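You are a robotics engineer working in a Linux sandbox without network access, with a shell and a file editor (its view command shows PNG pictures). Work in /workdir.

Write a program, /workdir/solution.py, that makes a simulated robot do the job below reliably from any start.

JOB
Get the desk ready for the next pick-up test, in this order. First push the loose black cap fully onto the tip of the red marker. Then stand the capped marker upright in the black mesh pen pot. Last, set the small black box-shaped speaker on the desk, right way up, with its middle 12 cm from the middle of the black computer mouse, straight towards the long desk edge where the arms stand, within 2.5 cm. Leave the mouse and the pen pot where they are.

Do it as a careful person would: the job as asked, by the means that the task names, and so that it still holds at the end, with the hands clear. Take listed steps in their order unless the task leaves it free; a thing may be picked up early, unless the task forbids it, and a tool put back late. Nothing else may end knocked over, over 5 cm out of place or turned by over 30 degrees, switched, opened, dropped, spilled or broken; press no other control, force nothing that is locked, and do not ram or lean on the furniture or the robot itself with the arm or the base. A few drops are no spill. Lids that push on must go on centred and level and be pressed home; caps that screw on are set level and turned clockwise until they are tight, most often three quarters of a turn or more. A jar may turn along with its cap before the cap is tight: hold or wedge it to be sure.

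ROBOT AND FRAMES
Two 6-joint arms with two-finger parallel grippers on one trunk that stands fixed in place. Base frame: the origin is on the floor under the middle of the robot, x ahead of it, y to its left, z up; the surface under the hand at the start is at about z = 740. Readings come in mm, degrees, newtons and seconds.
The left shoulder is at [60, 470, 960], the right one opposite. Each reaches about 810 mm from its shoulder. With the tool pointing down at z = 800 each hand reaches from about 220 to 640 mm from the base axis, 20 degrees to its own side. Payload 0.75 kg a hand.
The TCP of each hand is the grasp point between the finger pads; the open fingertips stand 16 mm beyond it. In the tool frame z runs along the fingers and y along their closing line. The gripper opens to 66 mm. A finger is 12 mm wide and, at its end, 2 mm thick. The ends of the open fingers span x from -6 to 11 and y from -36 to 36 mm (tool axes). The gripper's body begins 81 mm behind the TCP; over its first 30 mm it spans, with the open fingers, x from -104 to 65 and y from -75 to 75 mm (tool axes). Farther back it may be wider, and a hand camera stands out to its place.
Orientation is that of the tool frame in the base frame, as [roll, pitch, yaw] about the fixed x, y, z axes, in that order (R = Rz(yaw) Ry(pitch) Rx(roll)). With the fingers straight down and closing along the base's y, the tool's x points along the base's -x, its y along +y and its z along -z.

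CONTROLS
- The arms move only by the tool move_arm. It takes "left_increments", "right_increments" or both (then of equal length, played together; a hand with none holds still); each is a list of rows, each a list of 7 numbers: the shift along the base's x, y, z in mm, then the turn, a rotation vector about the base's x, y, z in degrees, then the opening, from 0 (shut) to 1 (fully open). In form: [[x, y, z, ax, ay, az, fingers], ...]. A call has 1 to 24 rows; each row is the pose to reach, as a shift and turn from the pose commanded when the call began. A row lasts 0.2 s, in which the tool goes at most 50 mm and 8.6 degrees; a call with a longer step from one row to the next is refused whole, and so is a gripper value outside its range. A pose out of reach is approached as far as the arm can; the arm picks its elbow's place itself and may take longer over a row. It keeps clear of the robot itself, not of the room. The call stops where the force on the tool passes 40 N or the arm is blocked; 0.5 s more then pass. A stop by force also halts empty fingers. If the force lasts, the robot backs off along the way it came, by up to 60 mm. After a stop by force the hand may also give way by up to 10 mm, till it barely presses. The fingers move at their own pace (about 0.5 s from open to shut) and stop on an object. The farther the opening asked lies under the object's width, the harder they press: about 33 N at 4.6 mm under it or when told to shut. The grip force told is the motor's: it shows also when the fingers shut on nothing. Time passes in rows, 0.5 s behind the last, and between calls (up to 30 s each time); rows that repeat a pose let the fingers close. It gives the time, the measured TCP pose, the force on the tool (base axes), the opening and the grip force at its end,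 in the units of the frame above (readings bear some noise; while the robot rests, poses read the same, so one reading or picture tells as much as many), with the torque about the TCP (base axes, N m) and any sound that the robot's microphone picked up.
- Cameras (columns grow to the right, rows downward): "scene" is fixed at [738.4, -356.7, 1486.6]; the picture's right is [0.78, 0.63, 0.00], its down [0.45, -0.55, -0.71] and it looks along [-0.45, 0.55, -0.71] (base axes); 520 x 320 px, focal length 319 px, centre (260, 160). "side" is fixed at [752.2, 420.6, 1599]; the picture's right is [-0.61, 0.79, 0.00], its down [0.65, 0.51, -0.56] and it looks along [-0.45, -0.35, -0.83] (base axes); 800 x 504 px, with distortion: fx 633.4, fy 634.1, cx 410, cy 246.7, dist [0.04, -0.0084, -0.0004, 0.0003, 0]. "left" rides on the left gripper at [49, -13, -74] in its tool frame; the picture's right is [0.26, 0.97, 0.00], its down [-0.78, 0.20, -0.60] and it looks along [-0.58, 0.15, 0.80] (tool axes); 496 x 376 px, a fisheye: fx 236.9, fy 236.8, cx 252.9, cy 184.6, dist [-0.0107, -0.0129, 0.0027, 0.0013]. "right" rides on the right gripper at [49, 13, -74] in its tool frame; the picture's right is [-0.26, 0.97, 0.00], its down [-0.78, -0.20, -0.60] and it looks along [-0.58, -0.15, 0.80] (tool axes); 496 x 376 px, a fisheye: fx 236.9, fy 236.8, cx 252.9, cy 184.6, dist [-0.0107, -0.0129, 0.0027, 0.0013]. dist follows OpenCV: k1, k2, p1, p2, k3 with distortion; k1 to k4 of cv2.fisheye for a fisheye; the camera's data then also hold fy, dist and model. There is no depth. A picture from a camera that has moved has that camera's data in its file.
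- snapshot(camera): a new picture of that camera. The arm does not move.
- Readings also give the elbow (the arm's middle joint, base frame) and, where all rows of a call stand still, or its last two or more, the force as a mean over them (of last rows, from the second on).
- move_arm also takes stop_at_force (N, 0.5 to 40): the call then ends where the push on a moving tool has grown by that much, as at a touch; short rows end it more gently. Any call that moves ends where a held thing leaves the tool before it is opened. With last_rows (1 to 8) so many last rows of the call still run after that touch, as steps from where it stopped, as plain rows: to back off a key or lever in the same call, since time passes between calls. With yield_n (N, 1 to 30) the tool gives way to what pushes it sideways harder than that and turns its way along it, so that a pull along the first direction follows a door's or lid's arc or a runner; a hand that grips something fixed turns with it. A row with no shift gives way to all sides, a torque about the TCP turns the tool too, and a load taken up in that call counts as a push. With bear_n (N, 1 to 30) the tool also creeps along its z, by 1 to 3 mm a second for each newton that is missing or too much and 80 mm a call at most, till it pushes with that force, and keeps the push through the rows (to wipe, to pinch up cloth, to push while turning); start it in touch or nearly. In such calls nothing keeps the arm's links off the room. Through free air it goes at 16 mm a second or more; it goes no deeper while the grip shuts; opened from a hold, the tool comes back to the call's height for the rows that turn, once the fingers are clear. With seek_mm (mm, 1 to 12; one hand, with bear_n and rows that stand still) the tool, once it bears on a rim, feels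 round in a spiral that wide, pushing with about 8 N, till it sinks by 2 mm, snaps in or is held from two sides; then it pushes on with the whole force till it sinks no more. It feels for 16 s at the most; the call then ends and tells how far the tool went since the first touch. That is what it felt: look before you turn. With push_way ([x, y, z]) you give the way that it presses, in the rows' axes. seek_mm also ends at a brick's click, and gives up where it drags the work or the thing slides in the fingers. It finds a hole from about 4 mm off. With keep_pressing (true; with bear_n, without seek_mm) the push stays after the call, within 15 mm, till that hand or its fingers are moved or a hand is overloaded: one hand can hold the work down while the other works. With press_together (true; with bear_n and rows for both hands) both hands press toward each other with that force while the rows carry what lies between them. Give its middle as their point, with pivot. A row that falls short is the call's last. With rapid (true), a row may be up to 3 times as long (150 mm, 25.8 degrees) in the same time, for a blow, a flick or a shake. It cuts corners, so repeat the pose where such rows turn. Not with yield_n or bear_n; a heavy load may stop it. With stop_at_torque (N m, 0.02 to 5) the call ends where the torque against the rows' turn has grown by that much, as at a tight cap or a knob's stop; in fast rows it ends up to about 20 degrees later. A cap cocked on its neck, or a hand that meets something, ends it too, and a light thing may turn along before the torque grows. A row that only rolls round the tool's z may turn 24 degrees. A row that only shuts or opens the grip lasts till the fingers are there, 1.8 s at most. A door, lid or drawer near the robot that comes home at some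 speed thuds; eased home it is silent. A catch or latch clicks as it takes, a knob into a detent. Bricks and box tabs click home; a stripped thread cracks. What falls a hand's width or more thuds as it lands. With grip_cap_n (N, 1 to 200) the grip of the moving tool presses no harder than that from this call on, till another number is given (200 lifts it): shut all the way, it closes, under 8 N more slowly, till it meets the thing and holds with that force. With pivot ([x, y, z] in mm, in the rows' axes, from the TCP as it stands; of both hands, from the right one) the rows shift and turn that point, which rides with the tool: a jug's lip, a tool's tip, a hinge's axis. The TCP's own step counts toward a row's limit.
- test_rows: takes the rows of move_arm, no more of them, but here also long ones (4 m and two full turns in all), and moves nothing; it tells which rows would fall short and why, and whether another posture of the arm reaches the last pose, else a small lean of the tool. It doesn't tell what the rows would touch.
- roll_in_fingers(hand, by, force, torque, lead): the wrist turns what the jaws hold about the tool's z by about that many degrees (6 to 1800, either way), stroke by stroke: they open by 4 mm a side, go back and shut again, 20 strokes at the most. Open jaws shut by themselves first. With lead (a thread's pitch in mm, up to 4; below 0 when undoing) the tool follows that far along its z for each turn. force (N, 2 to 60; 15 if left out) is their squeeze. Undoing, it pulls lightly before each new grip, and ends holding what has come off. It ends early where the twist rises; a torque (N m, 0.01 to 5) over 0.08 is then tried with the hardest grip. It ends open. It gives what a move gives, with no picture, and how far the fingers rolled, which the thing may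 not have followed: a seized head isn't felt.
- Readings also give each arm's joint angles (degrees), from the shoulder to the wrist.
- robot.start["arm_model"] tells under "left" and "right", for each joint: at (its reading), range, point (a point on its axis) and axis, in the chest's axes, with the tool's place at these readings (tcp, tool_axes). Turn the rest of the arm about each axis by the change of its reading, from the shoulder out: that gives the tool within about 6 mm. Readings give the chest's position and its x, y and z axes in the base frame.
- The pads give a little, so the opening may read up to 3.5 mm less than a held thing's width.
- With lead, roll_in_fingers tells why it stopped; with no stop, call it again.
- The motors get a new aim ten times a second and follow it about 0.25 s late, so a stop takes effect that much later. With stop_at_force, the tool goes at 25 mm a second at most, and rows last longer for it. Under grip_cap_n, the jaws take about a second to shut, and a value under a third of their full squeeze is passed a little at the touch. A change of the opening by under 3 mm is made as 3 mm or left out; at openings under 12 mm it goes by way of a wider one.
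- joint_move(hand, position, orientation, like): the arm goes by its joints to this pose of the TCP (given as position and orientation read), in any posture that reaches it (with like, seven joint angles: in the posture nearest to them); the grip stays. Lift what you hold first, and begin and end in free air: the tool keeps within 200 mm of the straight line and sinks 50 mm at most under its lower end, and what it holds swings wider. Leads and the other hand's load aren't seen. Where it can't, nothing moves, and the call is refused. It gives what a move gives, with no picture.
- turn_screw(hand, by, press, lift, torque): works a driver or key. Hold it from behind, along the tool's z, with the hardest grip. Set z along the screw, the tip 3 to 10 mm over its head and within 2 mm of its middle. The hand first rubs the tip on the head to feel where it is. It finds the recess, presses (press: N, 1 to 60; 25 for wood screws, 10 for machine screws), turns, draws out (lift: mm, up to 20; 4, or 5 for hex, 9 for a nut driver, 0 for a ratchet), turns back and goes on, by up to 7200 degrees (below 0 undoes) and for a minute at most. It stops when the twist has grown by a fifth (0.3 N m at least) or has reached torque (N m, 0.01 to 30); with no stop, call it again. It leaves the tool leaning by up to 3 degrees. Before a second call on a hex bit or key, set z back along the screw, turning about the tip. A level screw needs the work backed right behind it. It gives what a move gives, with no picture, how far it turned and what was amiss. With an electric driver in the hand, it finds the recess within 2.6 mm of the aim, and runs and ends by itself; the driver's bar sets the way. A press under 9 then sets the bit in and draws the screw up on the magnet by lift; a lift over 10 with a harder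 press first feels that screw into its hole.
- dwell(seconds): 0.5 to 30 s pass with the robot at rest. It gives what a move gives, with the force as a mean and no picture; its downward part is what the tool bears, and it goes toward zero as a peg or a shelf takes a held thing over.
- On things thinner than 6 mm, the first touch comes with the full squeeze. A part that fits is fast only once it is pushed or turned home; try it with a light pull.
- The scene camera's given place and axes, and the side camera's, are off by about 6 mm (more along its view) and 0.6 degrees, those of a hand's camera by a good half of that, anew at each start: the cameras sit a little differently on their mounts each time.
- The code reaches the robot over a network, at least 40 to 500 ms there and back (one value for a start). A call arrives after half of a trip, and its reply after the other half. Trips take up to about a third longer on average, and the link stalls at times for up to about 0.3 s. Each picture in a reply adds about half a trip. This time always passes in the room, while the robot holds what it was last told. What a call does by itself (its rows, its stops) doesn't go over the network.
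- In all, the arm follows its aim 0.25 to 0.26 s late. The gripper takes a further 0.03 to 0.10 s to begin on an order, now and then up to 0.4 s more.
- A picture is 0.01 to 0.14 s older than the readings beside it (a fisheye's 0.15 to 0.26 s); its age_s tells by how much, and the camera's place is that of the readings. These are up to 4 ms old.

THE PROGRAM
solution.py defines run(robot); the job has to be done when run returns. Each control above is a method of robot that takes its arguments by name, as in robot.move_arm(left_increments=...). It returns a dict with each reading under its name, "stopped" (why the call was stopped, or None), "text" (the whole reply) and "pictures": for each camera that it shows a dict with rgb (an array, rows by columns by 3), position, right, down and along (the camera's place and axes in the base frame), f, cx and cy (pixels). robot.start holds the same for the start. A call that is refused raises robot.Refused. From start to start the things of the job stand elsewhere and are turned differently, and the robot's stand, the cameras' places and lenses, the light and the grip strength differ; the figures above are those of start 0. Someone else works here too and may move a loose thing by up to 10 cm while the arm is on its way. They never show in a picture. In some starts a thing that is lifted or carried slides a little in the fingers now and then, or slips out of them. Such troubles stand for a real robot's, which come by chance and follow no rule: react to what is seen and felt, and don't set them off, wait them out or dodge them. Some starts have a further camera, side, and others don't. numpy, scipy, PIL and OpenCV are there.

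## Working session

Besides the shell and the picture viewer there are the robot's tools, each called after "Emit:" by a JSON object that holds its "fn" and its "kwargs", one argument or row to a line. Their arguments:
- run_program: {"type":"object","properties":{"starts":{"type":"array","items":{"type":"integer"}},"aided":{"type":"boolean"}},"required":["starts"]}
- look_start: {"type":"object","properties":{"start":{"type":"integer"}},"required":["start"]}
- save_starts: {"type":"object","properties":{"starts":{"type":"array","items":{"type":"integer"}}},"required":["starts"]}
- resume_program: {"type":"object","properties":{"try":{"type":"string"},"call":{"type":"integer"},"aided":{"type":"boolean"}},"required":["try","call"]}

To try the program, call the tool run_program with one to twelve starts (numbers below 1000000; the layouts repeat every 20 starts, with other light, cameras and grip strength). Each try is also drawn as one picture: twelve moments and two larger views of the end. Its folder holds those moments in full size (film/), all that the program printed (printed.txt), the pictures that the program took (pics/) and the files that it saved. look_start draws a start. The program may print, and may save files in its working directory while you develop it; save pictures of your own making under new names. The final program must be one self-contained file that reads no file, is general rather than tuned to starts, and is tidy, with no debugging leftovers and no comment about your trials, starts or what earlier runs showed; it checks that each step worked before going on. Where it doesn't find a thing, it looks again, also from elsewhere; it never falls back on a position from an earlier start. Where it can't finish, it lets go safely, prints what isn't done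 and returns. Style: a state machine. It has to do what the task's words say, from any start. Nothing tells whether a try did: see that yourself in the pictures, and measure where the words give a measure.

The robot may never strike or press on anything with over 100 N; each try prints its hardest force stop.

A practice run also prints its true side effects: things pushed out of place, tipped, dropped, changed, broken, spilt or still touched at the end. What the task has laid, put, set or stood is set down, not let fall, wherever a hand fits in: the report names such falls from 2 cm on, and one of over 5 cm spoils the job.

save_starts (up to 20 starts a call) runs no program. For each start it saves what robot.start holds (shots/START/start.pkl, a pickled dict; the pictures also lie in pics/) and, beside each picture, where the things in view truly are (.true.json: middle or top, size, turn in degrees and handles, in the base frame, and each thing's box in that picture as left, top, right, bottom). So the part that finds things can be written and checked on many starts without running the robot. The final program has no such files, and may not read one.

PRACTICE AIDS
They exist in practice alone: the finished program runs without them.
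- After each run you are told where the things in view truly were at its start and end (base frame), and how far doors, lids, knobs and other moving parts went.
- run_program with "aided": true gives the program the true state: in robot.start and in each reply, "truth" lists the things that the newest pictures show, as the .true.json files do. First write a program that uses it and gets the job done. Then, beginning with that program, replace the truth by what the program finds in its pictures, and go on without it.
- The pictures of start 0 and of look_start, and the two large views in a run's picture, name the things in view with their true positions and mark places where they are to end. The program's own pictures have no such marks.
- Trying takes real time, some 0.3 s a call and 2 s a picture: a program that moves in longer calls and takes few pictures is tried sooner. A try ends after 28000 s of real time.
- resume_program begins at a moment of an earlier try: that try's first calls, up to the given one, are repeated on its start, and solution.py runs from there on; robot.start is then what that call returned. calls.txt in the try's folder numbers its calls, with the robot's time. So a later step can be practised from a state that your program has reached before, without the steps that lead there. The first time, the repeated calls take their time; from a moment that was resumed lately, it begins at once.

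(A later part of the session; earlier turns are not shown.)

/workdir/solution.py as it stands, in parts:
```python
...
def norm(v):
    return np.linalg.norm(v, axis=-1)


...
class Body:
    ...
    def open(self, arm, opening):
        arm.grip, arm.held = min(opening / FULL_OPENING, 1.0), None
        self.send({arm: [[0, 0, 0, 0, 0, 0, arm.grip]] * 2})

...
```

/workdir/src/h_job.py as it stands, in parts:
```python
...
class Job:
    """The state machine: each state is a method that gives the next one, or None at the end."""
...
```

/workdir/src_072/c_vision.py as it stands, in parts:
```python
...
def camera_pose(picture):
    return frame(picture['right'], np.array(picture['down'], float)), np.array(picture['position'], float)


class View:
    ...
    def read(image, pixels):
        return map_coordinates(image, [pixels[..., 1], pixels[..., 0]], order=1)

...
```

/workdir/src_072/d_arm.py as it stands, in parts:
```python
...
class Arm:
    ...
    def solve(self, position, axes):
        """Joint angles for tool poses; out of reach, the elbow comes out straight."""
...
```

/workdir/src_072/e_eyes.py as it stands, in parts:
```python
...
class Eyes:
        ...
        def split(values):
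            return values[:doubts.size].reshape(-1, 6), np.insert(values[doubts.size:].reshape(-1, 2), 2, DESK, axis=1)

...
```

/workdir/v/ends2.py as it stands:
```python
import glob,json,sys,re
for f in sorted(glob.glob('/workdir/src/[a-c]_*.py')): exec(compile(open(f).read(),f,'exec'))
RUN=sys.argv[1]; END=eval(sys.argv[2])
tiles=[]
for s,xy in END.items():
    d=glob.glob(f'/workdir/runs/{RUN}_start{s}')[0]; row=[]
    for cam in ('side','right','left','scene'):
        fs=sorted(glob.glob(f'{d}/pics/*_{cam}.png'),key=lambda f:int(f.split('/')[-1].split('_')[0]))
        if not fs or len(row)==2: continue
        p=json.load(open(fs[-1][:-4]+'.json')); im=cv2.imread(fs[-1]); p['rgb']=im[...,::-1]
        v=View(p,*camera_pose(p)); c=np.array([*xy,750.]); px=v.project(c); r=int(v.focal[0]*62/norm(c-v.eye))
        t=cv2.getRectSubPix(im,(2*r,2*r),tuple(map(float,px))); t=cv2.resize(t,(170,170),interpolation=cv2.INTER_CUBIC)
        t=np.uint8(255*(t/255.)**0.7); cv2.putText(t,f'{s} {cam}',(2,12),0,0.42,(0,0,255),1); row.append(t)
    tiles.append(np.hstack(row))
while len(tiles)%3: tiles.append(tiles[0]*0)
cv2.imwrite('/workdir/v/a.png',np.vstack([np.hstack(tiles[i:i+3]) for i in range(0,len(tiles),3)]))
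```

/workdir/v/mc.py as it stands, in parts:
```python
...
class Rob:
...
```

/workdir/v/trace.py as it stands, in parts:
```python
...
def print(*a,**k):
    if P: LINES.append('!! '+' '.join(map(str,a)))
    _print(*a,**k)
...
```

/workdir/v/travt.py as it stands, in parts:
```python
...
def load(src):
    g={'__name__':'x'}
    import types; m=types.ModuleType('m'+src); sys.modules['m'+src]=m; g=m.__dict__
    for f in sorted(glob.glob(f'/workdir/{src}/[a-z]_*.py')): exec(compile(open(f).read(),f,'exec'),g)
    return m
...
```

Emit:
{"fn": "run_program", "kwargs": {
  "starts": [448,449,450,451,452,453,454,455,456,457,458,459]
}}

```text
start 448: the program ran to its end; ended at 455 s after 255 calls; force stops 0; side effects: none; picture: runs/074_start448/film.png
truly, at the start (base frame, mm): red marker middle [463.0, 0.0, 746.0], turned -90.0 degrees; pen pot middle [333.0, 244.0, 789.0], turned 53.0 degrees; small speaker middle [600.0, 151.0, 750.0], turned 114.0 degrees; desk top [645.0, -350.0, 740.0], turned -90.0 degrees; computer mouse middle [503.0, -149.0, 760.0], turned -89.0 degrees; main mouse button middle [529.0, -136.0, 763.0], turned to -0.0 degrees (shut 0.0, open 2.0); scroll wheel middle [534.0, -148.0, 761.0], turned to -0.0 degrees (shut 0.0, open 360.0); menu mouse button middle [533.0, -161.0, 762.0], turned to -0.0 degrees (shut 0.0, open 2.0); red marker cap middle [550.0, -20.0, 765.0], turned -90.0 degrees; mouse mat middle [570.0, 320.0, 742.0], turned -87.0 degrees
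truly, at the end (base frame, mm): red marker middle [327.0, 221.0, 807.0], turned -102.0 degrees; pen pot middle [333.0, 244.0, 789.0], turned 53.0 degrees; small speaker middle [379.0, -154.0, 750.0], turned 129.0 degrees; desk top [645.0, -350.0, 740.0], turned -90.0 degrees; computer mouse middle [503.0, -149.0, 760.0], turned -89.0 degrees; red marker cap middle [325.0, 212.0, 856.0], turned -169.0 degrees; menu mouse button middle [533.0, -161.0, 762.0], turned to -0.0 degrees (shut 0.0, open 2.0); main mouse button middle [529.0, -136.0, 763.0], turned to -0.0 degrees (shut 0.0, open 2.0); scroll wheel middle [534.0, -148.0, 761.0], turned to -0.0 degrees (shut 0.0, open 360.0); mouse mat middle [570.0, 320.0, 742.0], turned -87.0 degrees; small usb plug middle [642.0, -362.0, 772.0], turned -2.0 degrees; board usb socket middle [641.0, -399.0, 772.0], slid to 0.0 (shut 0.0, open 0.0)
truly, parts that move: main mouse button turns from 0 (shut) to 2 (open) degrees: -0 at the start, -0 to -0 on the way, -0 at the end; scroll wheel turns from 0 (shut) to 360 (open) degrees: -0 at the start, -0 to -0 on the way, -0 at the end; menu mouse button turns from 0 (shut) to 2 (open) degrees: -0 at the start, -0 to -0 on the way, -0 at the end; board usb socket slides from 0 (shut) to 0 (open) mm: 0 at the start, 0 to 0 on the way, 0 at the end; back arrow key slides from 0 (shut) to 2 (open) mm: -0 at the start, -0 to -0 on the way, -0 at the end; second alt key slides from 0 (shut) to 2 (open) mm: -0 at the start, -0 to -0 on the way, -0 at the end; down arrow key slides from 0 (shut) to 2 (open) mm: -0 at the start, -0 to -0 on the way, -0 at the end; second ctrl key slides from 0 (shut) to 2 (open) mm: -0 at the start, -0 to -0 on the way, -0 at the end
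The desk is ready.

start 449: the program ran to its end; ended at 369 s after 238 calls; force stops 0; side effects: none; picture: runs/074_start449/film.png
truly, at the start (base frame, mm): red marker middle [413.0, -50.0, 746.0], turned -90.0 degrees; pen pot middle [267.0, 40.0, 789.0], turned 10.0 degrees; small speaker middle [570.0, -69.0, 750.0], turned -155.0 degrees; desk top [595.0, -400.0, 740.0], turned -90.0 degrees; computer mouse middle [617.0, -146.0, 760.0], turned -89.0 degrees; red marker cap middle [500.0, -70.0, 765.0], turned -90.0 degrees
truly, at the end (base frame, mm): red marker middle [256.0, 29.0, 807.0], turned -128.0 degrees; pen pot middle [267.0, 40.0, 789.0], turned 10.0 degrees; small speaker middle [500.0, -140.0, 750.0], turned 147.0 degrees; desk top [595.0, -400.0, 740.0], turned -90.0 degrees; computer mouse middle [617.0, -146.0, 760.0], turned -89.0 degrees; red marker cap middle [256.0, 29.0, 857.0], turned 170.0 degrees; mouse mat middle [520.0, 270.0, 742.0], turned -87.0 degrees; small usb plug middle [592.0, -412.0, 772.0], turned -2.0 degrees; board usb socket middle [591.0, -449.0, 772.0], slid to 0.0 (shut 0.0, open 0.0); menu mouse button middle [647.0, -157.0, 762.0], turned to -0.0 degrees (shut 0.0, open 2.0); main mouse button middle [643.0, -132.0, 763.0], turned to -0.0 degrees (shut 0.0, open 2.0); scroll wheel middle [648.0, -144.0, 761.0], turned to -0.0 degrees (shut 0.0, open 360.0); usb cable middle [665.0, -285.0, 747.0]; round power plug middle [645.0, -434.0, 774.0], turned -2.0 degrees; board power socket middle [645.0, -450.0, 774.0], slid to 0.0 (shut 0.0, open 0.0); seventh lead plug middle [626.0, -489.0, 785.0], turned -92.0 degrees
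truly, parts that move: main mouse button turns from 0 (shut) to 2 (open) degrees: -0 at the start, -0 to -0 on the way, -0 at the end; scroll wheel turns from 0 (shut) to 360 (open) degrees: -0 at the start, -0 to -0 on the way, -0 at the end; menu mouse button turns from 0 (shut) to 2 (open) degrees: -0 at the start, -0 to -0 on the way, -0 at the end; board usb socket slides from 0 (shut) to 0 (open) mm: 0 at the start, 0 to 0 on the way, 0 at the end; back arrow key slides from 0 (shut) to 2 (open) mm: -0 at the start, -0 to -0 on the way, -0 at the end; second alt key slides from 0 (shut) to 2 (open) mm: -0 at the start, -0 to -0 on the way, -0 at the end; second ctrl key slides from 0 (shut) to 2 (open) mm: -0 at the start, -0 to -0 on the way, -0 at the end; space key slides from 0 (shut) to 2 (open) mm: -0 at the start, -0 to -0 on the way, -0 at the end
The desk is ready.

start 450: the program ran to its end; ended at 394 s after 233 calls; force stops 0; side effects: none; picture: runs/074_start450/film.png
truly, at the start (base frame, mm): red marker middle [413.0, -50.0, 746.0], turned -90.0 degrees; pen pot middle [330.0, 43.0, 789.0], turned -43.0 degrees; small speaker middle [571.0, 5.0, 750.0], turned -35.0 degrees; desk top [595.0, -400.0, 740.0], turned -90.0 degrees; computer mouse middle [429.0, -190.0, 760.0], turned -89.0 degrees; red marker cap middle [500.0, -70.0, 765.0], turned -90.0 degrees; main mouse button middle [455.0, -177.0, 763.0], turned to -0.0 degrees (shut 0.0, open 2.0); scroll wheel middle [460.0, -189.0, 761.0], turned to -0.0 degrees (shut 0.0, open 360.0); menu mouse button middle [459.0, -202.0, 762.0], turned to -0.0 degrees (shut 0.0, open 2.0); mouse mat middle [520.0, 270.0, 742.0], turned -87.0 degrees
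truly, at the end (base frame, mm): red marker middle [319.0, 22.0, 807.0], turned -115.0 degrees; pen pot middle [330.0, 43.0, 789.0], turned -43.0 degrees; small speaker middle [306.0, -183.0, 750.0], turned -171.0 degrees; desk top [595.0, -400.0, 740.0], turned -90.0 degrees; computer mouse middle [429.0, -190.0, 760.0], turned -89.0 degrees; red marker cap middle [315.0, 14.0, 856.0], turned -145.0 degrees; menu mouse button middle [459.0, -202.0, 762.0], turned to -0.0 degrees (shut 0.0, open 2.0); main mouse button middle [455.0, -177.0, 763.0], turned to -0.0 degrees (shut 0.0, open 2.0); scroll wheel middle [460.0, -189.0, 761.0], turned to -0.0 degrees (shut 0.0, open 360.0); mouse mat middle [520.0, 270.0, 742.0], turned -87.0 degrees; small usb plug middle [592.0, -412.0, 772.0], turned -2.0 degrees; board usb socket middle [591.0, -449.0, 772.0], slid to 0.0 (shut 0.0, open 0.0); usb cable middle [665.0, -285.0, 747.0]; round power plug middle [645.0, -434.0, 774.0], turned -2.0 degrees; board power socket middle [645.0, -450.0, 774.0], slid to 0.0 (shut 0.0, open 0.0); seventh lead plug middle [626.0, -488.0, 785.0], turned -92.0 degrees
truly, parts that move: main mouse button turns from 0 (shut) to 2 (open) degrees: -0 at the start, -0 to -0 on the way, -0 at the end; scroll wheel turns from 0 (shut) to 360 (open) degrees: -0 at the start, -0 to -0 on the way, -0 at the end; menu mouse button turns from 0 (shut) to 2 (open) degrees: -0 at the start, -0 to -0 on the way, -0 at the end; board usb socket slides from 0 (shut) to 0 (open) mm: 0 at the start, 0 to 0 on the way, 0 at the end; space key slides from 0 (shut) to 2 (open) mm: -0 at the start, -0 to -0 on the way, -0 at the end; alt key slides from 0 (shut) to 2 (open) mm: -0 at the start, -0 to -0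 on the way, -0 at the end; menu key slides from 0 (shut) to 2 (open) mm: -0 at the start, -0 to -0 on the way, -0 at the end; board power socket slides from 0 (shut) to 0 (open) mm: 0 at the start, 0 to 0 on the way, 0 at the end
The desk is ready.

start 451: the program ran to its end; ended at 368 s after 224 calls; force stops 0; side effects: none; picture: runs/074_start451/film.png
truly, at the start (base frame, mm): red marker middle [413.0, 0.0, 746.0], turned -90.0 degrees; pen pot middle [310.0, 211.0, 789.0], turned -20.0 degrees; small speaker middle [463.0, 53.0, 750.0], turned -14.0 degrees; desk top [595.0, -350.0, 740.0], turned -90.0 degrees; computer mouse middle [423.0, -187.0, 760.0], turned -89.0 degrees; main mouse button middle [449.0, -174.0, 763.0], turned to -0.0 degrees (shut 0.0, open 2.0); scroll wheel middle [454.0, -186.0, 761.0], turned to -0.0 degrees (shut 0.0, open 360.0); menu mouse button middle [453.0, -199.0, 762.0], turned to -0.0 degrees (shut 0.0, open 2.0); red marker cap middle [500.0, -20.0, 765.0], turned -90.0 degrees; mouse mat middle [520.0, 320.0, 742.0], turned -87.0 degrees; small usb plug middle [592.0, -362.0, 772.0], turned -2.0 degrees; board usb socket middle [591.0, -399.0, 772.0], slid to 0.0 (shut 0.0, open 0.0); usb cable middle [665.0, -235.0, 747.0]
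truly, at the end (base frame, mm): red marker middle [330.0, 222.0, 807.0], turned 25.0 degrees; pen pot middle [310.0, 211.0, 789.0], turned -20.0 degrees; small speaker middle [300.0, -184.0, 750.0], turned -169.0 degrees; desk top [595.0, -350.0, 740.0], turned -90.0 degrees; computer mouse middle [423.0, -187.0, 760.0], turned -89.0 degrees; red marker cap middle [339.0, 227.0, 856.0], turned -4.0 degrees; menu mouse button middle [453.0, -199.0, 762.0], turned to -0.0 degrees (shut 0.0, open 2.0); main mouse button middle [449.0, -174.0, 763.0], turned to -0.0 degrees (shut 0.0, open 2.0); scroll wheel middle [454.0, -186.0, 761.0], turned to -0.0 degrees (shut 0.0, open 360.0); mouse mat middle [520.0, 320.0, 742.0], turned -87.0 degrees; small usb plug middle [592.0, -362.0, 772.0], turned -2.0 degrees; board usb socket middle [591.0, -399.0, 772.0], slid to 0.0 (shut 0.0, open 0.0); round power plug middle [645.0, -384.0, 774.0], turned -2.0 degrees; seventh lead plug middle [626.0, -438.0, 785.0], turned -92.0 degrees; eighth lead plug middle [619.0, -450.0, 785.0], turned -92.0 degrees; usb cable middle [665.0, -235.0, 747.0]
truly, parts that move: main mouse button turns from 0 (shut) to 2 (open) degrees: -0 at the start, -0 to -0 on the way, -0 at the end; scroll wheel turns from 0 (shut) to 360 (open) degrees: -0 at the start, -0 to -0 on the way, -0 at the end; menu mouse button turns from 0 (shut) to 2 (open) degrees: -0 at the start, -0 to -0 on the way, -0 at the end; board usb socket slides from 0 (shut) to 0 (open) mm: 0 at the start, 0 to 0 on the way, 0 at the end; back arrow key slides from 0 (shut) to 2 (open) mm: -0 at the start, -0 to -0 on the way, -0 at the end; second alt key slides from 0 (shut) to 2 (open) mm: -0 at the start, -0 to -0 on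 the way, -0 at the end; down arrow key slides from 0 (shut) to 2 (open) mm: -0 at the start, -0 to -0 on the way, -0 at the end; second ctrl key slides from 0 (shut) to 2 (open) mm: -0 at the start, -0 to -0 on the way, -0 at the end
The desk is ready.

start 452: the program ran to its end; ended at 521 s after 269 calls; force stops 0; side effects: none; picture: runs/074_start452/film.png
truly, at the start (base frame, mm): red marker middle [413.0, -50.0, 746.0], turned -90.0 degrees; pen pot middle [320.0, 239.0, 789.0], turned 173.0 degrees; small speaker middle [554.0, 105.0, 750.0], turned -147.0 degrees; desk top [595.0, -400.0, 740.0], turned -90.0 degrees; computer mouse middle [604.0, -84.0, 760.0], turned -89.0 degrees; mouse mat middle [520.0, 270.0, 742.0], turned -87.0 degrees; red marker cap middle [500.0, -70.0, 765.0], turned -90.0 degrees
truly, at the end (base frame, mm): red marker middle [338.0, 252.0, 807.0], turned -146.0 degrees; pen pot middle [320.0, 239.0, 789.0], turned 173.0 degrees; small speaker middle [480.0, -91.0, 750.0], turned -138.0 degrees; desk top [595.0, -400.0, 740.0], turned -90.0 degrees; computer mouse middle [604.0, -84.0, 760.0], turned -89.0 degrees; red marker cap middle [347.0, 258.0, 855.0], turned -28.0 degrees; mouse mat middle [520.0, 270.0, 742.0], turned -87.0 degrees; small usb plug middle [592.0, -412.0, 772.0], turned -2.0 degrees; board usb socket middle [591.0, -449.0, 772.0], slid to 0.0 (shut 0.0, open 0.0); menu mouse button middle [634.0, -96.0, 762.0], turned to -0.0 degrees (shut 0.0, open 2.0); scroll wheel middle [635.0, -83.0, 761.0], turned to -0.0 degrees (shut 0.0, open 360.0); main mouse button middle [630.0, -71.0, 763.0], turned to -0.0 degrees (shut 0.0, open 2.0); usb cable middle [665.0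, -285.0, 747.0]; round power plug middle [645.0, -434.0, 774.0], turned -2.0 degrees; board power socket middle [645.0, -450.0, 774.0], slid to 0.0 (shut 0.0, open 0.0); seventh lead plug middle [626.0, -488.0, 785.0], turned -92.0 degrees
truly, parts that move: main mouse button turns from 0 (shut) to 2 (open) degrees: -0 at the start, -0 to -0 on the way, -0 at the end; scroll wheel turns from 0 (shut) to 360 (open) degrees: -0 at the start, -0 to -0 on the way, -0 at the end; menu mouse button turns from 0 (shut) to 2 (open) degrees: -0 at the start, -0 to -0 on the way, -0 at the end; down arrow key slides from 0 (shut) to 2 (open) mm: -0 at the start, -0 to -0 on the way, -0 at the end; space key slides from 0 (shut) to 2 (open) mm: -0 at the start, -0 to -0 on the way, -0 at the end; forward arrow key slides from 0 (shut) to 2 (open) mm: -0 at the start, -0 to -0 on the way, -0 at the end; board usb socket slides from 0 (shut) to 0 (open) mm: 0 at the start, 0 to 0 on the way, 0 at the end; board power socket slides from 0 (shut) to 0 (open) mm: 0 at the start, 0 to 0 on the way, 0 at the end
fetch_parts: moved meanwhile: marker, pot
survey: moved meanwhile: pot
The desk is ready.

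start 453: the program ran to its end; ended at 870 s after 490 calls; force stops 0; side effects: none; picture: runs/074_start453/film.png
truly, at the start (base frame, mm): red marker middle [463.0, 50.0, 746.0], turned -90.0 degrees; pen pot middle [452.0, 180.0, 789.0], turned -35.0 degrees; small speaker middle [674.0, 130.0, 750.0], turned -29.0 degrees; desk top [645.0, -300.0, 740.0], turned -90.0 degrees; computer mouse middle [665.0, -48.0, 760.0], turned -89.0 degrees; red marker cap middle [550.0, 30.0, 765.0], turned -90.0 degrees
truly, at the end (base frame, mm): red marker middle [477.0, 90.0, 807.0], turned 2.0 degrees; pen pot middle [501.0, 93.0, 789.0], turned -35.0 degrees; small speaker middle [536.0, -44.0, 750.0], turned -140.0 degrees; desk top [645.0, -300.0, 740.0], turned -90.0 degrees; computer mouse middle [665.0, -48.0, 760.0], turned -89.0 degrees; red marker cap middle [469.0, 90.0, 857.0], turned -161.0 degrees; mouse mat middle [570.0, 370.0, 742.0], turned -87.0 degrees; small usb plug middle [642.0, -312.0, 772.0], turned -2.0 degrees; eighth lead plug middle [669.0, -400.0, 785.0], turned -92.0 degrees
truly, parts that move: main mouse button turns from 0 (shut) to 2 (open) degrees: -0 at the start, -0 to -0 on the way, -0 at the end; scroll wheel turns from 0 (shut) to 360 (open) degrees: -0 at the start, -0 to -0 on the way, -0 at the end; menu mouse button turns from 0 (shut) to 2 (open) degrees: -0 at the start, -0 to -0 on the way, -0 at the end; back arrow key slides from 0 (shut) to 2 (open) mm: -0 at the start, -0 to -0 on the way, -0 at the end; down arrow key slides from 0 (shut) to 2 (open) mm: -0 at the start, -0 to -0 on the way, -0 at the end; second alt key slides from 0 (shut) to 2 (open) mm: -0 at the start, -0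 to -0 on the way, -0 at the end; second ctrl key slides from 0 (shut) to 2 (open) mm: -0 at the start, -0 to -0 on the way, -0 at the end; board power socket slides from 0 (shut) to 0 (open) mm: 0 at the start, 0 to 0 on the way, 0 at the end
fetch_parts: moved meanwhile: pot
survey: moved meanwhile: cap
survey: moved meanwhile: cap
The desk is ready.

start 454: the program ran to its end; ended at 597 s after 411 calls; force stops 0; side effects: none; picture: runs/074_start454/film.png
truly, at the start (base frame, mm): red marker middle [413.0, -50.0, 746.0], turned -90.0 degrees; pen pot middle [297.0, 88.0, 789.0], turned -51.0 degrees; small speaker middle [490.0, 101.0, 750.0], turned -113.0 degrees; desk top [595.0, -400.0, 740.0], turned -90.0 degrees; computer mouse middle [476.0, -202.0, 760.0], turned -89.0 degrees; red marker cap middle [500.0, -70.0, 765.0], turned -90.0 degrees; main mouse button middle [502.0, -189.0, 763.0], turned to -0.0 degrees (shut 0.0, open 2.0); scroll wheel middle [507.0, -201.0, 761.0], turned to -0.0 degrees (shut 0.0, open 360.0); menu mouse button middle [506.0, -214.0, 762.0], turned to -0.0 degrees (shut 0.0, open 2.0)
truly, at the end (base frame, mm): red marker middle [258.0, 74.0, 807.0], turned -2.0 degrees; pen pot middle [235.0, 74.0, 789.0], turned -53.0 degrees; small speaker middle [351.0, -205.0, 750.0], turned 129.0 degrees; desk top [595.0, -400.0, 740.0], turned -90.0 degrees; computer mouse middle [476.0, -202.0, 760.0], turned -89.0 degrees; red marker cap middle [268.0, 73.0, 856.0], turned -22.0 degrees; menu mouse button middle [506.0, -214.0, 762.0], turned to -0.0 degrees (shut 0.0, open 2.0); main mouse button middle [502.0, -189.0, 763.0], turned to -0.0 degrees (shut 0.0, open 2.0); scroll wheel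 middle [507.0, -201.0, 761.0], turned to -0.0 degrees (shut 0.0, open 360.0); mouse mat middle [520.0, 270.0, 742.0], turned -87.0 degrees; small usb plug middle [592.0, -412.0, 772.0], turned -2.0 degrees; usb cable middle [665.0, -285.0, 747.0]; round power plug middle [645.0, -434.0, 774.0], turned -2.0 degrees; board power socket middle [645.0, -450.0, 774.0], slid to 0.0 (shut 0.0, open 0.0); seventh lead plug middle [626.0, -489.0, 785.0], turned -92.0 degrees; eighth lead plug middle [618.0, -500.0, 785.0], turned -92.0 degrees
truly, parts that move: main mouse button turns from 0 (shut) to 2 (open) degrees: -0 at the start, -0 to -0 on the way, -0 at the end; scroll wheel turns from 0 (shut) to 360 (open) degrees: -0 at the start, -0 to -0 on the way, -0 at the end; menu mouse button turns from 0 (shut) to 2 (open) degrees: -0 at the start, -0 to -0 on the way, -0 at the end; board usb socket slides from 0 (shut) to 0 (open) mm: 0 at the start, 0 to 0 on the way, 0 at the end; board power socket slides from 0 (shut) to 0 (open) mm: 0 at the start, 0 to 0 on the way, 0 at the end; space key slides from 0 (shut) to 2 (open) mm: -0 at the start, -0 to -0 on the way, -0 at the end; forward arrow key slides from 0 (shut) to 2 (open) mm: -0 at the start, -0 to -0 on the way, -0 at the end; alt key slides from 0 (shut) to 2 (open) mm: -0 at the start, -0 to -0 on the way, -0 at the end
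fetch_parts: moved meanwhile: pot
survey: moved meanwhile: pot
cap_marker: the cap has not gone home
The desk is ready.

start 455: the program ran to its end; ended at 650 s after 415 calls; force stops 0; side effects: none; picture: runs/074_start455/film.png
truly, at the start (base frame, mm): red marker middle [413.0, 0.0, 746.0], turned -90.0 degrees; pen pot middle [328.0, 128.0, 789.0], turned 178.0 degrees; small speaker middle [452.0, 123.0, 750.0], turned 170.0 degrees; desk top [595.0, -350.0, 740.0], turned -90.0 degrees; computer mouse middle [553.0, -146.0, 760.0], turned -89.0 degrees; red marker cap middle [500.0, -20.0, 765.0], turned -90.0 degrees; main mouse button middle [579.0, -132.0, 763.0], turned to -0.0 degrees (shut 0.0, open 2.0); scroll wheel middle [584.0, -144.0, 761.0], turned to -0.0 degrees (shut 0.0, open 360.0); menu mouse button middle [583.0, -157.0, 762.0], turned to -0.0 degrees (shut 0.0, open 2.0); mouse mat middle [520.0, 320.0, 742.0], turned -87.0 degrees; small usb plug middle [592.0, -362.0, 772.0], turned -2.0 degrees; usb cable middle [665.0, -235.0, 747.0]
truly, at the end (base frame, mm): red marker middle [351.0, 128.0, 807.0], turned 3.0 degrees; pen pot middle [328.0, 128.0, 789.0], turned 178.0 degrees; small speaker middle [430.0, -148.0, 750.0], turned -32.0 degrees; desk top [595.0, -350.0, 740.0], turned -90.0 degrees; computer mouse middle [553.0, -146.0, 760.0], turned -89.0 degrees; red marker cap middle [362.0, 128.0, 856.0], turned -15.0 degrees; mouse mat middle [520.0, 320.0, 742.0], turned -87.0 degrees; menu mouse button middle [583.0, -157.0, 762.0], turned to -0.0 degrees (shut 0.0, open 2.0); main mouse button middle [579.0, -132.0, 763.0], turned to -0.0 degrees (shut 0.0, open 2.0); scroll wheel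 middle [584.0, -144.0, 761.0], turned to -0.0 degrees (shut 0.0, open 360.0); small usb plug middle [592.0, -362.0, 772.0], turned -2.0 degrees; round power plug middle [645.0, -384.0, 774.0], turned -2.0 degrees; usb cable middle [665.0, -235.0, 747.0]; board power socket middle [645.0, -400.0, 774.0], slid to 0.0 (shut 0.0, open 0.0); green circuit board middle [626.0, -443.0, 769.0], turned -92.0 degrees; wide tape strip middle [550.0, -526.0, 740.0], turned -90.0 degrees
truly, parts that move: main mouse button turns from 0 (shut) to 2 (open) degrees: -0 at the start, -0 to -0 on the way, -0 at the end; scroll wheel turns from 0 (shut) to 360 (open) degrees: -0 at the start, -0 to -0 on the way, -0 at the end; menu mouse button turns from 0 (shut) to 2 (open) degrees: -0 at the start, -0 to -0 on the way, -0 at the end; back arrow key slides from 0 (shut) to 2 (open) mm: -0 at the start, -0 to -0 on the way, -0 at the end; second alt key slides from 0 (shut) to 2 (open) mm: -0 at the start, -0 to -0 on the way, -0 at the end; down arrow key slides from 0 (shut) to 2 (open) mm: -0 at the start, -0 to -0 on the way, -0 at the end; second ctrl key slides from 0 (shut) to 2 (open) mm: -0 at the start, -0 to -0 on the way, -0 at the end; board power socket slides from 0 (shut) to 0 (open) mm: 0 at the start, 0 to 0 on the way, 0 at the end
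fetch_speaker: the speaker has slipped out of the left hand
The desk is ready.

start 456: the program ran to its end; ended at 523 s after 245 calls; force stops 0; side effects: none; picture: runs/074_start456/film.png
truly, at the start (base frame, mm): red marker middle [463.0, 0.0, 746.0], turned -90.0 degrees; pen pot middle [398.0, 265.0, 789.0], turned 84.0 degrees; small speaker middle [451.0, 61.0, 750.0], turned 46.0 degrees; desk top [645.0, -350.0, 740.0], turned -90.0 degrees; computer mouse middle [679.0, -36.0, 760.0], turned -89.0 degrees; red marker cap middle [550.0, -20.0, 765.0], turned -90.0 degrees
truly, at the end (base frame, mm): red marker middle [393.0, 243.0, 807.0], turned -94.0 degrees; pen pot middle [398.0, 265.0, 789.0], turned 84.0 degrees; small speaker middle [558.0, -39.0, 750.0], turned 59.0 degrees; desk top [645.0, -350.0, 740.0], turned -90.0 degrees; computer mouse middle [679.0, -36.0, 760.0], turned -89.0 degrees; red marker cap middle [393.0, 232.0, 856.0], turned -122.0 degrees; mouse mat middle [570.0, 320.0, 742.0], turned -87.0 degrees; small usb plug middle [642.0, -362.0, 772.0], turned -2.0 degrees
truly, parts that move: main mouse button turns from 0 (shut) to 2 (open) degrees: -0 at the start, -0 to -0 on the way, -0 at the end; menu mouse button turns from 0 (shut) to 2 (open) degrees: -0 at the start, -0 to -0 on the way, -0 at the end; scroll wheel turns from 0 (shut) to 360 (open) degrees: -0 at the start, -0 to -0 on the way, -0 at the end; back arrow key slides from 0 (shut) to 2 (open) mm: -0 at the start, -0 to -0 on the way, -0 at the end; down arrow key slides from 0 (shut) to 2 (open) mm: -0 at the start, -0 to -0 on the way, -0 at the end; second alt key slides from 0 (shut) to 2 (open) mm: -0 at the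 start, -0 to -0 on the way, -0 at the end; second ctrl key slides from 0 (shut) to 2 (open) mm: -0 at the start, -0 to -0 on the way, -0 at the end; board power socket slides from 0 (shut) to 0 (open) mm: 0 at the start, 0 to 0 on the way, 0 at the end
The desk is ready.

start 457: the program ran to its end; ended at 579 s after 374 calls; force stops 0; side effects: none; picture: runs/074_start457/film.png
truly, at the start (base frame, mm): red marker middle [413.0, -50.0, 746.0], turned -90.0 degrees; pen pot middle [284.0, 133.0, 789.0], turned -39.0 degrees; small speaker middle [640.0, 74.0, 750.0], turned -74.0 degrees; desk top [595.0, -400.0, 740.0], turned -90.0 degrees; computer mouse middle [615.0, -205.0, 760.0], turned -89.0 degrees; red marker cap middle [500.0, -70.0, 765.0], turned -90.0 degrees; mouse mat middle [520.0, 270.0, 742.0], turned -87.0 degrees; main mouse button middle [641.0, -192.0, 763.0], turned to -0.0 degrees (shut 0.0, open 2.0); scroll wheel middle [646.0, -204.0, 761.0], turned to -0.0 degrees (shut 0.0, open 360.0); menu mouse button middle [645.0, -217.0, 762.0], turned to -0.0 degrees (shut 0.0, open 2.0)
truly, at the end (base frame, mm): red marker middle [272.0, 114.0, 807.0], turned -115.0 degrees; pen pot middle [284.0, 133.0, 789.0], turned -39.0 degrees; small speaker middle [500.0, -204.0, 750.0], turned -39.0 degrees; desk top [595.0, -400.0, 740.0], turned -90.0 degrees; computer mouse middle [615.0, -205.0, 760.0], turned -89.0 degrees; red marker cap middle [267.0, 104.0, 856.0], turned -144.0 degrees; mouse mat middle [520.0, 270.0, 742.0], turned -87.0 degrees; small usb plug middle [592.0, -412.0, 772.0], turned -2.0 degrees; main mouse button middle [641.0, -192.0, 763.0], turned to -0.0 degrees (shut 0.0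, open 2.0); menu mouse button middle [645.0, -217.0, 762.0], turned to -0.0 degrees (shut 0.0, open 2.0); scroll wheel middle [646.0, -204.0, 761.0], turned to -0.0 degrees (shut 0.0, open 360.0); usb cable middle [665.0, -285.0, 747.0]; round power plug middle [645.0, -434.0, 774.0], turned -2.0 degrees; board power socket middle [645.0, -450.0, 774.0], slid to 0.0 (shut 0.0, open 0.0); seventh lead plug middle [626.0, -488.0, 785.0], turned -92.0 degrees; eighth lead plug middle [619.0, -500.0, 785.0], turned -92.0 degrees
truly, parts that move: main mouse button turns from 0 (shut) to 2 (open) degrees: -0 at the start, -0 to -0 on the way, -0 at the end; scroll wheel turns from 0 (shut) to 360 (open) degrees: -0 at the start, -0 to -0 on the way, -0 at the end; menu mouse button turns from 0 (shut) to 2 (open) degrees: -0 at the start, -0 to -0 on the way, -0 at the end; back arrow key slides from 0 (shut) to 2 (open) mm: -0 at the start, -0 to -0 on the way, -0 at the end; second alt key slides from 0 (shut) to 2 (open) mm: -0 at the start, -0 to -0 on the way, -0 at the end; space key slides from 0 (shut) to 2 (open) mm: -0 at the start, -0 to -0 on the way, -0 at the end; down arrow key slides from 0 (shut) to 2 (open) mm: -0 at the start, -0 to -0 on the way, -0 at the end; second ctrl key slides from 0 (shut) to 2 (open) mm: -0 at the start, -0 to -0 on the way, -0 at the end
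cap_marker: the cap has not gone home
The desk is ready.

start 458: the program ran to its end; ended at 739 s after 385 calls; force stops 1, the hardest at 40 N; side effects: none; picture: runs/074_start458/film.png
truly, at the start (base frame, mm): red marker middle [413.0, -50.0, 746.0], turned -90.0 degrees; pen pot middle [405.0, 29.0, 789.0], turned -83.0 degrees; small speaker middle [632.0, 80.0, 750.0], turned 54.0 degrees; desk top [595.0, -400.0, 740.0], turned -90.0 degrees; computer mouse middle [467.0, -124.0, 760.0], turned -89.0 degrees; main mouse button middle [493.0, -111.0, 763.0], turned to -0.0 degrees (shut 0.0, open 2.0); red marker cap middle [500.0, -70.0, 765.0], turned -90.0 degrees; scroll wheel middle [498.0, -123.0, 761.0], turned to -0.0 degrees (shut 0.0, open 360.0); menu mouse button middle [497.0, -136.0, 762.0], turned to -0.0 degrees (shut 0.0, open 2.0)
truly, at the end (base frame, mm): red marker middle [384.0, 17.0, 807.0], turned -146.0 degrees; pen pot middle [405.0, 29.0, 789.0], turned -83.0 degrees; small speaker middle [346.0, -119.0, 750.0], turned -30.0 degrees; desk top [595.0, -400.0, 740.0], turned -90.0 degrees; computer mouse middle [467.0, -124.0, 760.0], turned -89.0 degrees; red marker cap middle [377.0, 12.0, 856.0], turned -131.0 degrees; menu mouse button middle [497.0, -136.0, 762.0], turned to -0.0 degrees (shut 0.0, open 2.0); scroll wheel middle [498.0, -123.0, 761.0], turned to -0.0 degrees (shut 0.0, open 360.0); main mouse button middle [493.0, -111.0, 763.0], turned to -0.0 degrees (shut 0.0, open 2.0); mouse mat middle [520.0, 270.0, 742.0], turned -87.0 degrees; small usb plug middle [592.0, -412.0, 772.0], turned -2.0 degrees; board usb socket middle [591.0, -449.0, 772.0], slid to 0.0 (shut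 0.0, open 0.0); usb cable middle [665.0, -285.0, 747.0]; round power plug middle [645.0, -434.0, 774.0], turned -2.0 degrees; board power socket middle [645.0, -450.0, 774.0], slid to 0.0 (shut 0.0, open 0.0)
truly, parts that move: main mouse button turns from 0 (shut) to 2 (open) degrees: -0 at the start, -0 to -0 on the way, -0 at the end; scroll wheel turns from 0 (shut) to 360 (open) degrees: -0 at the start, -0 to -0 on the way, -0 at the end; menu mouse button turns from 0 (shut) to 2 (open) degrees: -0 at the start, -0 to -0 on the way, -0 at the end; board usb socket slides from 0 (shut) to 0 (open) mm: 0 at the start, 0 to 0 on the way, 0 at the end; board power socket slides from 0 (shut) to 0 (open) mm: 0 at the start, 0 to 0 on the way, 0 at the end; board toggle switch turns from -14 (shut) to 14 (open) degrees: 14 at the start, 14 to 14 on the way, 14 at the end; down arrow key slides from 0 (shut) to 2 (open) mm: -0 at the start, -0 to -0 on the way, -0 at the end; back arrow key slides from 0 (shut) to 2 (open) mm: -0 at the start, -0 to -0 on the way, -0 at the end
pass_on: the hand cannot get at the desk
survey: stopped in row 17 (right hand): the force on the tool passed its limit at 40 N (the readings are from after the stop); the commanded pose is now the measured one
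The desk is ready.

start 459: the program ran to its end; ended at 515 s after 311 calls; force stops 0; side effects: none; picture: runs/074_start459/film.png
truly, at the start (base frame, mm): red marker middle [463.0, 0.0, 746.0], turned -90.0 degrees; pen pot middle [392.0, 183.0, 789.0], turned -180.0 degrees; small speaker middle [483.0, 158.0, 750.0], turned -125.0 degrees; desk top [645.0, -350.0, 740.0], turned -90.0 degrees; computer mouse middle [561.0, -103.0, 760.0], turned -89.0 degrees; red marker cap middle [550.0, -20.0, 765.0], turned -90.0 degrees; main mouse button middle [587.0, -90.0, 763.0], turned to -0.0 degrees (shut 0.0, open 2.0); menu mouse button middle [591.0, -115.0, 762.0], turned to -0.0 degrees (shut 0.0, open 2.0); scroll wheel middle [592.0, -102.0, 761.0], turned to -0.0 degrees (shut 0.0, open 360.0)
truly, at the end (base frame, mm): red marker middle [381.0, 161.0, 807.0], turned -113.0 degrees; pen pot middle [392.0, 183.0, 789.0], turned -180.0 degrees; small speaker middle [444.0, -106.0, 750.0], turned -18.0 degrees; desk top [645.0, -350.0, 740.0], turned -90.0 degrees; computer mouse middle [561.0, -103.0, 760.0], turned -89.0 degrees; red marker cap middle [378.0, 153.0, 856.0], turned -137.0 degrees; mouse mat middle [570.0, 320.0, 742.0], turned -87.0 degrees; menu mouse button middle [591.0, -115.0, 762.0], turned to -0.0 degrees (shut 0.0, open 2.0); scroll wheel middle [592.0, -102.0, 761.0], turned to -0.0 degrees (shut 0.0, open 360.0); main mouse button middle [587.0, -90.0, 763.0], turned to -0.0 degrees (shut 0.0, open 2.0); small usb plug middle [642.0, -362.0, 772.0], turned -2.0 degrees
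truly, parts that move: main mouse button turns from 0 (shut) to 2 (open) degrees: -0 at the start, -0 to -0 on the way, -0 at the end; menu mouse button turns from 0 (shut) to 2 (open) degrees: -0 at the start, -0 to -0 on the way, -0 at the end; scroll wheel turns from 0 (shut) to 360 (open) degrees: -0 at the start, -0 to -0 on the way, -0 at the end; second alt key slides from 0 (shut) to 2 (open) mm: -0 at the start, -0 to -0 on the way, -0 at the end; space key slides from 0 (shut) to 2 (open) mm: -0 at the start, -0 to -0 on the way, -0 at the end; alt key slides from 0 (shut) to 2 (open) mm: -0 at the start, -0 to -0 on the way, -0 at the end; board power socket slides from 0 (shut) to 0 (open) mm: 0 at the start, 0 to 0 on the way, 0 at the end; back arrow key slides from 0 (shut) to 2 (open) mm: -0 at the start, -0 to -0 on the way, -0 at the end
The desk is ready.
```

```bash
cd /workdir && cp solution.py keep_074.py && rm -rf src_074 && cp -r src src_074 && python3 - <<'E'
import numpy as np
R={448:((327,221,807),(325,212,856),(379,-154),(503,-149)),449:((256,29,807),(256,29,857),(500,-140),(617,-146)),450:((319,22,807),(315,14,856),(306,-183),(429,-190)),451:((330,222,807),(339,227,856),(300,-184),(423,-187)),452:((338,252,807),(347,258,855),(480,-91),(604,-84)),453:((477,90,807),(469,90,857),(536,-44),(665,-48)),454:((258,74,807),(268,73,856),(351,-205),(476,-202)),455:((351,128,807),(362,128,856),(430,-148),(553,-146)),456:((393,243,807),(393,232,856),(558,-39),(679,-36)),457:((272,114,807),(267,104,856),(500,-204),(615,-205)),458:((384,17,807),(377,12,856),(346,-119),(467,-124)),459:((381,161,807),(378,153,856),(444,-106),(561,-103))}
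for k,(m,c,s,u) in R.items(): print(k,'cap-marker %.1f'%np.linalg.norm(np.subtract(m,c)),'speaker off %.1f'%np.linalg.norm(np.subtract(s,u)+[120,0]))
open('/tmp/ends','w').write(str({k:v[2] for k,v in R.items()}))
E
python3 v/ends2.py 074 "$(cat /tmp/ends)"
```

```text
448 cap-marker 49.9 speaker off 6.4
449 cap-marker 50.0 speaker off 6.7
450 cap-marker 49.8 speaker off 7.6
451 cap-marker 50.1 speaker off 4.2
452 cap-marker 49.2 speaker off 8.1
453 cap-marker 50.6 speaker off 9.8
454 cap-marker 50.0 speaker off 5.8
455 cap-marker 50.2 speaker off 3.6
456 cap-marker 50.2 speaker off 3.2
457 cap-marker 50.3 speaker off 5.1
458 cap-marker 49.7 speaker off 5.1
459 cap-marker 49.7 speaker off 4.2
```

View /workdir/v/a.png

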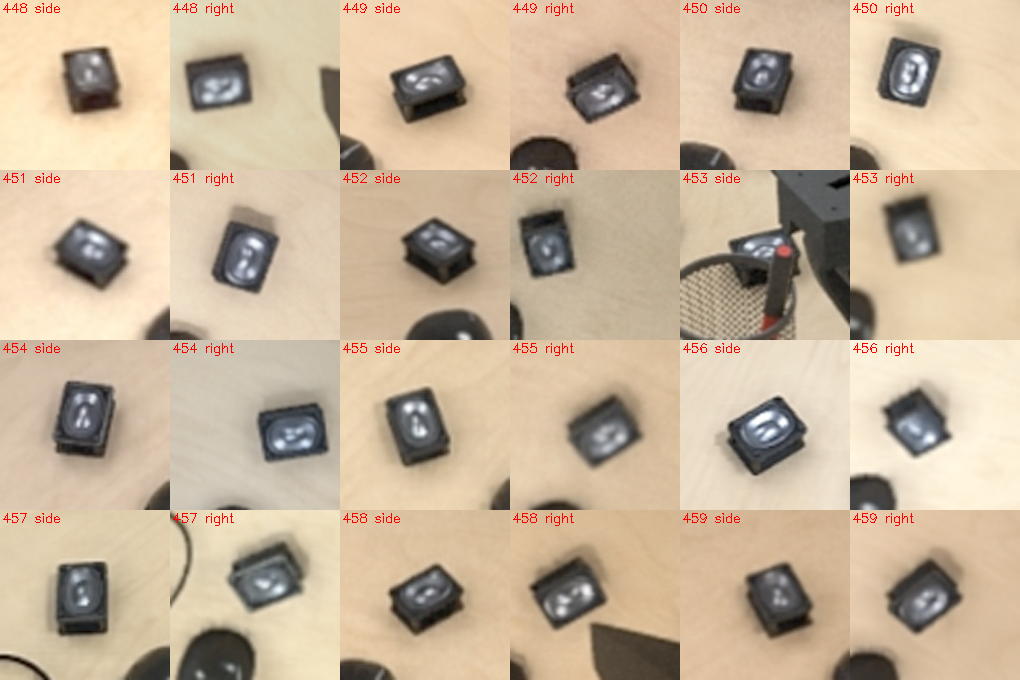

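View /workdir/runs/074_start458/film.png

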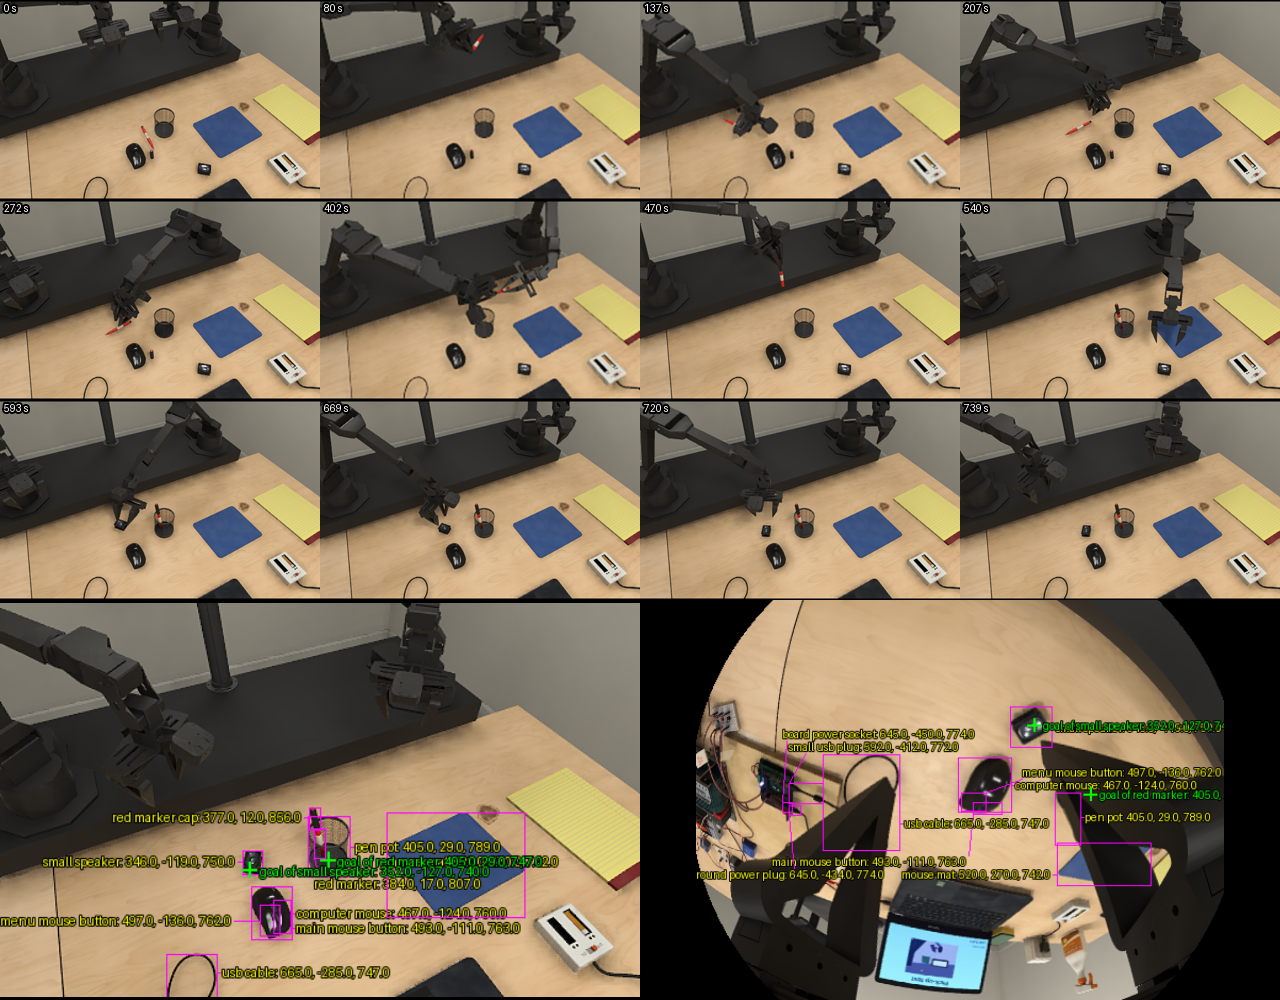

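```bash
cd /workdir && cat > v/seq.py <<'E'
exec(open('/workdir/v/mc.py').read().split("def one")[0])
np.set_printoptions(precision=0,suppress=True,linewidth=200)
d=glob.glob(f'/workdir/runs/{sys.argv[1]}')[0]; J=Job(Rob(int(sys.argv[2]))); a=J.arms[1]
num=lambda f:int(f.split('/')[-1].split('_')[0])
for f in sorted(glob.glob(d+'/pics/*_right.json'),key=num):
    if int(sys.argv[3])<=num(f)<=int(sys.argv[4]):
        ax,eye=camera_pose(json.load(open(f))); axes=ax@a.camera[0].T; p=eye-axes@a.camera[1]; print(num(f),p,a.solve(p,axes))
E
python3 v/seq.py 074_start458 18 20 125; head -112 runs/074_start458/calls.txt | awk '{printf "%s@%d%s ",$1,$2,substr($4,1,1)}'; grep -v "move_arm$\|snapshot$" runs/074_start458/calls.txt
```

```text
35 [360. -59. 779.] [  57.   39.   88.  -11.   44. -115.]
50 [311. 124. 786.] [ 66.  71.  23.   4.  74. 167.]
51 [311. 124. 785.] [ 66.  71.  23.   4.  74. 167.]
57 [341. 127. 939.] [ 64.  54.  29.   4.  72. 152.]
66 [ 328. -195.  783.] [45. 35. 97.  2. 66.  4.]
72 [ 327. -197.  782.] [45. 35. 97.  2. 66.  4.]
78 [ 327. -197.  782.] [45. 35. 97.  2. 66.  4.]
84 [312. -88. 790.] [ 60.  43.  78.  -8.  73. -37.]
85 [312. -87. 790.] [ 60.  43.  78.  -8.  73. -37.]
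101 [310. -76. 813.] [ 60.  43.  73.  -6.  79. -37.]
107 [310. -74. 817.] [ 60.  43.  73.  -6.  79. -37.]
113 [ 328. -240. 1005.] [ 40.  -1. 101.   1.  79.  -0.]
119 [ 287. -393. 1002.] [ 19. -22. 123.  -0.  78.   1.]
125 [ 287. -393. 1001.] [ 19. -22. 123.  -0.  78.   1.]
1@12m 2@12s 3@13s 4@13s 5@14s 6@27m 7@28m 8@29s 9@29s 10@30s 11@30s 12@39m 13@39s 14@40s 15@40s 16@41s 17@49m 18@50m 19@52m 20@53m 21@54m 22@55m 23@57m 24@59m 25@60m 26@61s 27@61s 28@62s 29@62s 30@74m 31@80m 32@85m 33@91m 34@97m 35@101m 36@101s 37@102s 38@102s 39@103s 40@108s 41@113m 42@114s 43@114s 44@115s 45@115s 46@127m 47@133m 48@137m 49@137s 50@138s 51@138s 52@139s 53@147m 54@147s 55@147s 56@148s 57@148s 58@161m 59@161s 60@161s 61@162s 62@162s 63@172m 64@172s 65@172s 66@173s 67@173s 68@180s 69@181m 70@183m 71@184m 72@185m 73@186m 74@188m 75@189m 76@190m 77@192m 78@194m 79@195s 80@195s 81@196s 82@196s 83@206m 84@207s 85@207s 86@208s 87@208s 88@220m 89@221s 90@221s 91@222s 92@222s 93@238m 94@238s 95@239s 96@239s 97@240s 98@254m 99@254s 100@254s 101@255s 102@255s 103@268m 104@270m 105@271m 106@271s 107@272s 108@272s 109@273s 110@282m 111@283m 112@285m 
```

```bash
cd /workdir && python3 - <<'E'
import cv2,numpy as np,glob
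d='runs/074_start458/pics/'
ims=[]
for n in ['54_scene','55_side','57_right']:
    im=cv2.imread(d+n+'.png'); h=340; im=cv2.resize(im,(int(im.shape[1]*h/im.shape[0]),h)); cv2.putText(im,n,(3,14),0,0.5,(0,255,0),1); ims.append(im)
cv2.imwrite('v/a.png',np.hstack(ims))
E
cmp solution.py keep_074.py && cmp solution.py runs/074_start459/solution.py && echo same; grep -n "#" solution.py | grep -i "start [0-9]\|trial\|run [0-9]\|debug\|earlier run\|todo" ; tail -5 solution.py
```

```text
same
            self.travel(arm, position, axes)


def run(robot):
    Job(robot).run()[ WARN:0@0.008] global loadsave.cpp:275 findDecoder imread_('runs/074_start458/pics/54_scene.png'): can't open/read file: check file path/integrity
Traceback (most recent call last):
  File "<stdin>", line 5, in <module>
AttributeError: 'NoneType' object has no attribute 'shape'
```

View /workdir/v/a.png

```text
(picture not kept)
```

```bash
cd /workdir && ls runs/074_start458/pics | grep '^05.*png' | tr '\n' ' '; python3 - <<'E'
import cv2,numpy as np,glob
d='runs/074_start458/pics/'
ims=[]
for n in ['054_scene','055_side','057_right']:
    im=cv2.imread(d+n+'.png'); h=340; im=cv2.resize(im,(int(im.shape[1]*h/im.shape[0]),h)); cv2.putText(im,n,(3,14),0,0.5,(0,255,0),1); ims.append(im)
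cv2.imwrite('v/a.png',np.hstack(ims))
E
```

```text
050_right.png 051_right.png 054_scene.png 055_side.png 056_left.png 057_right.png 
```

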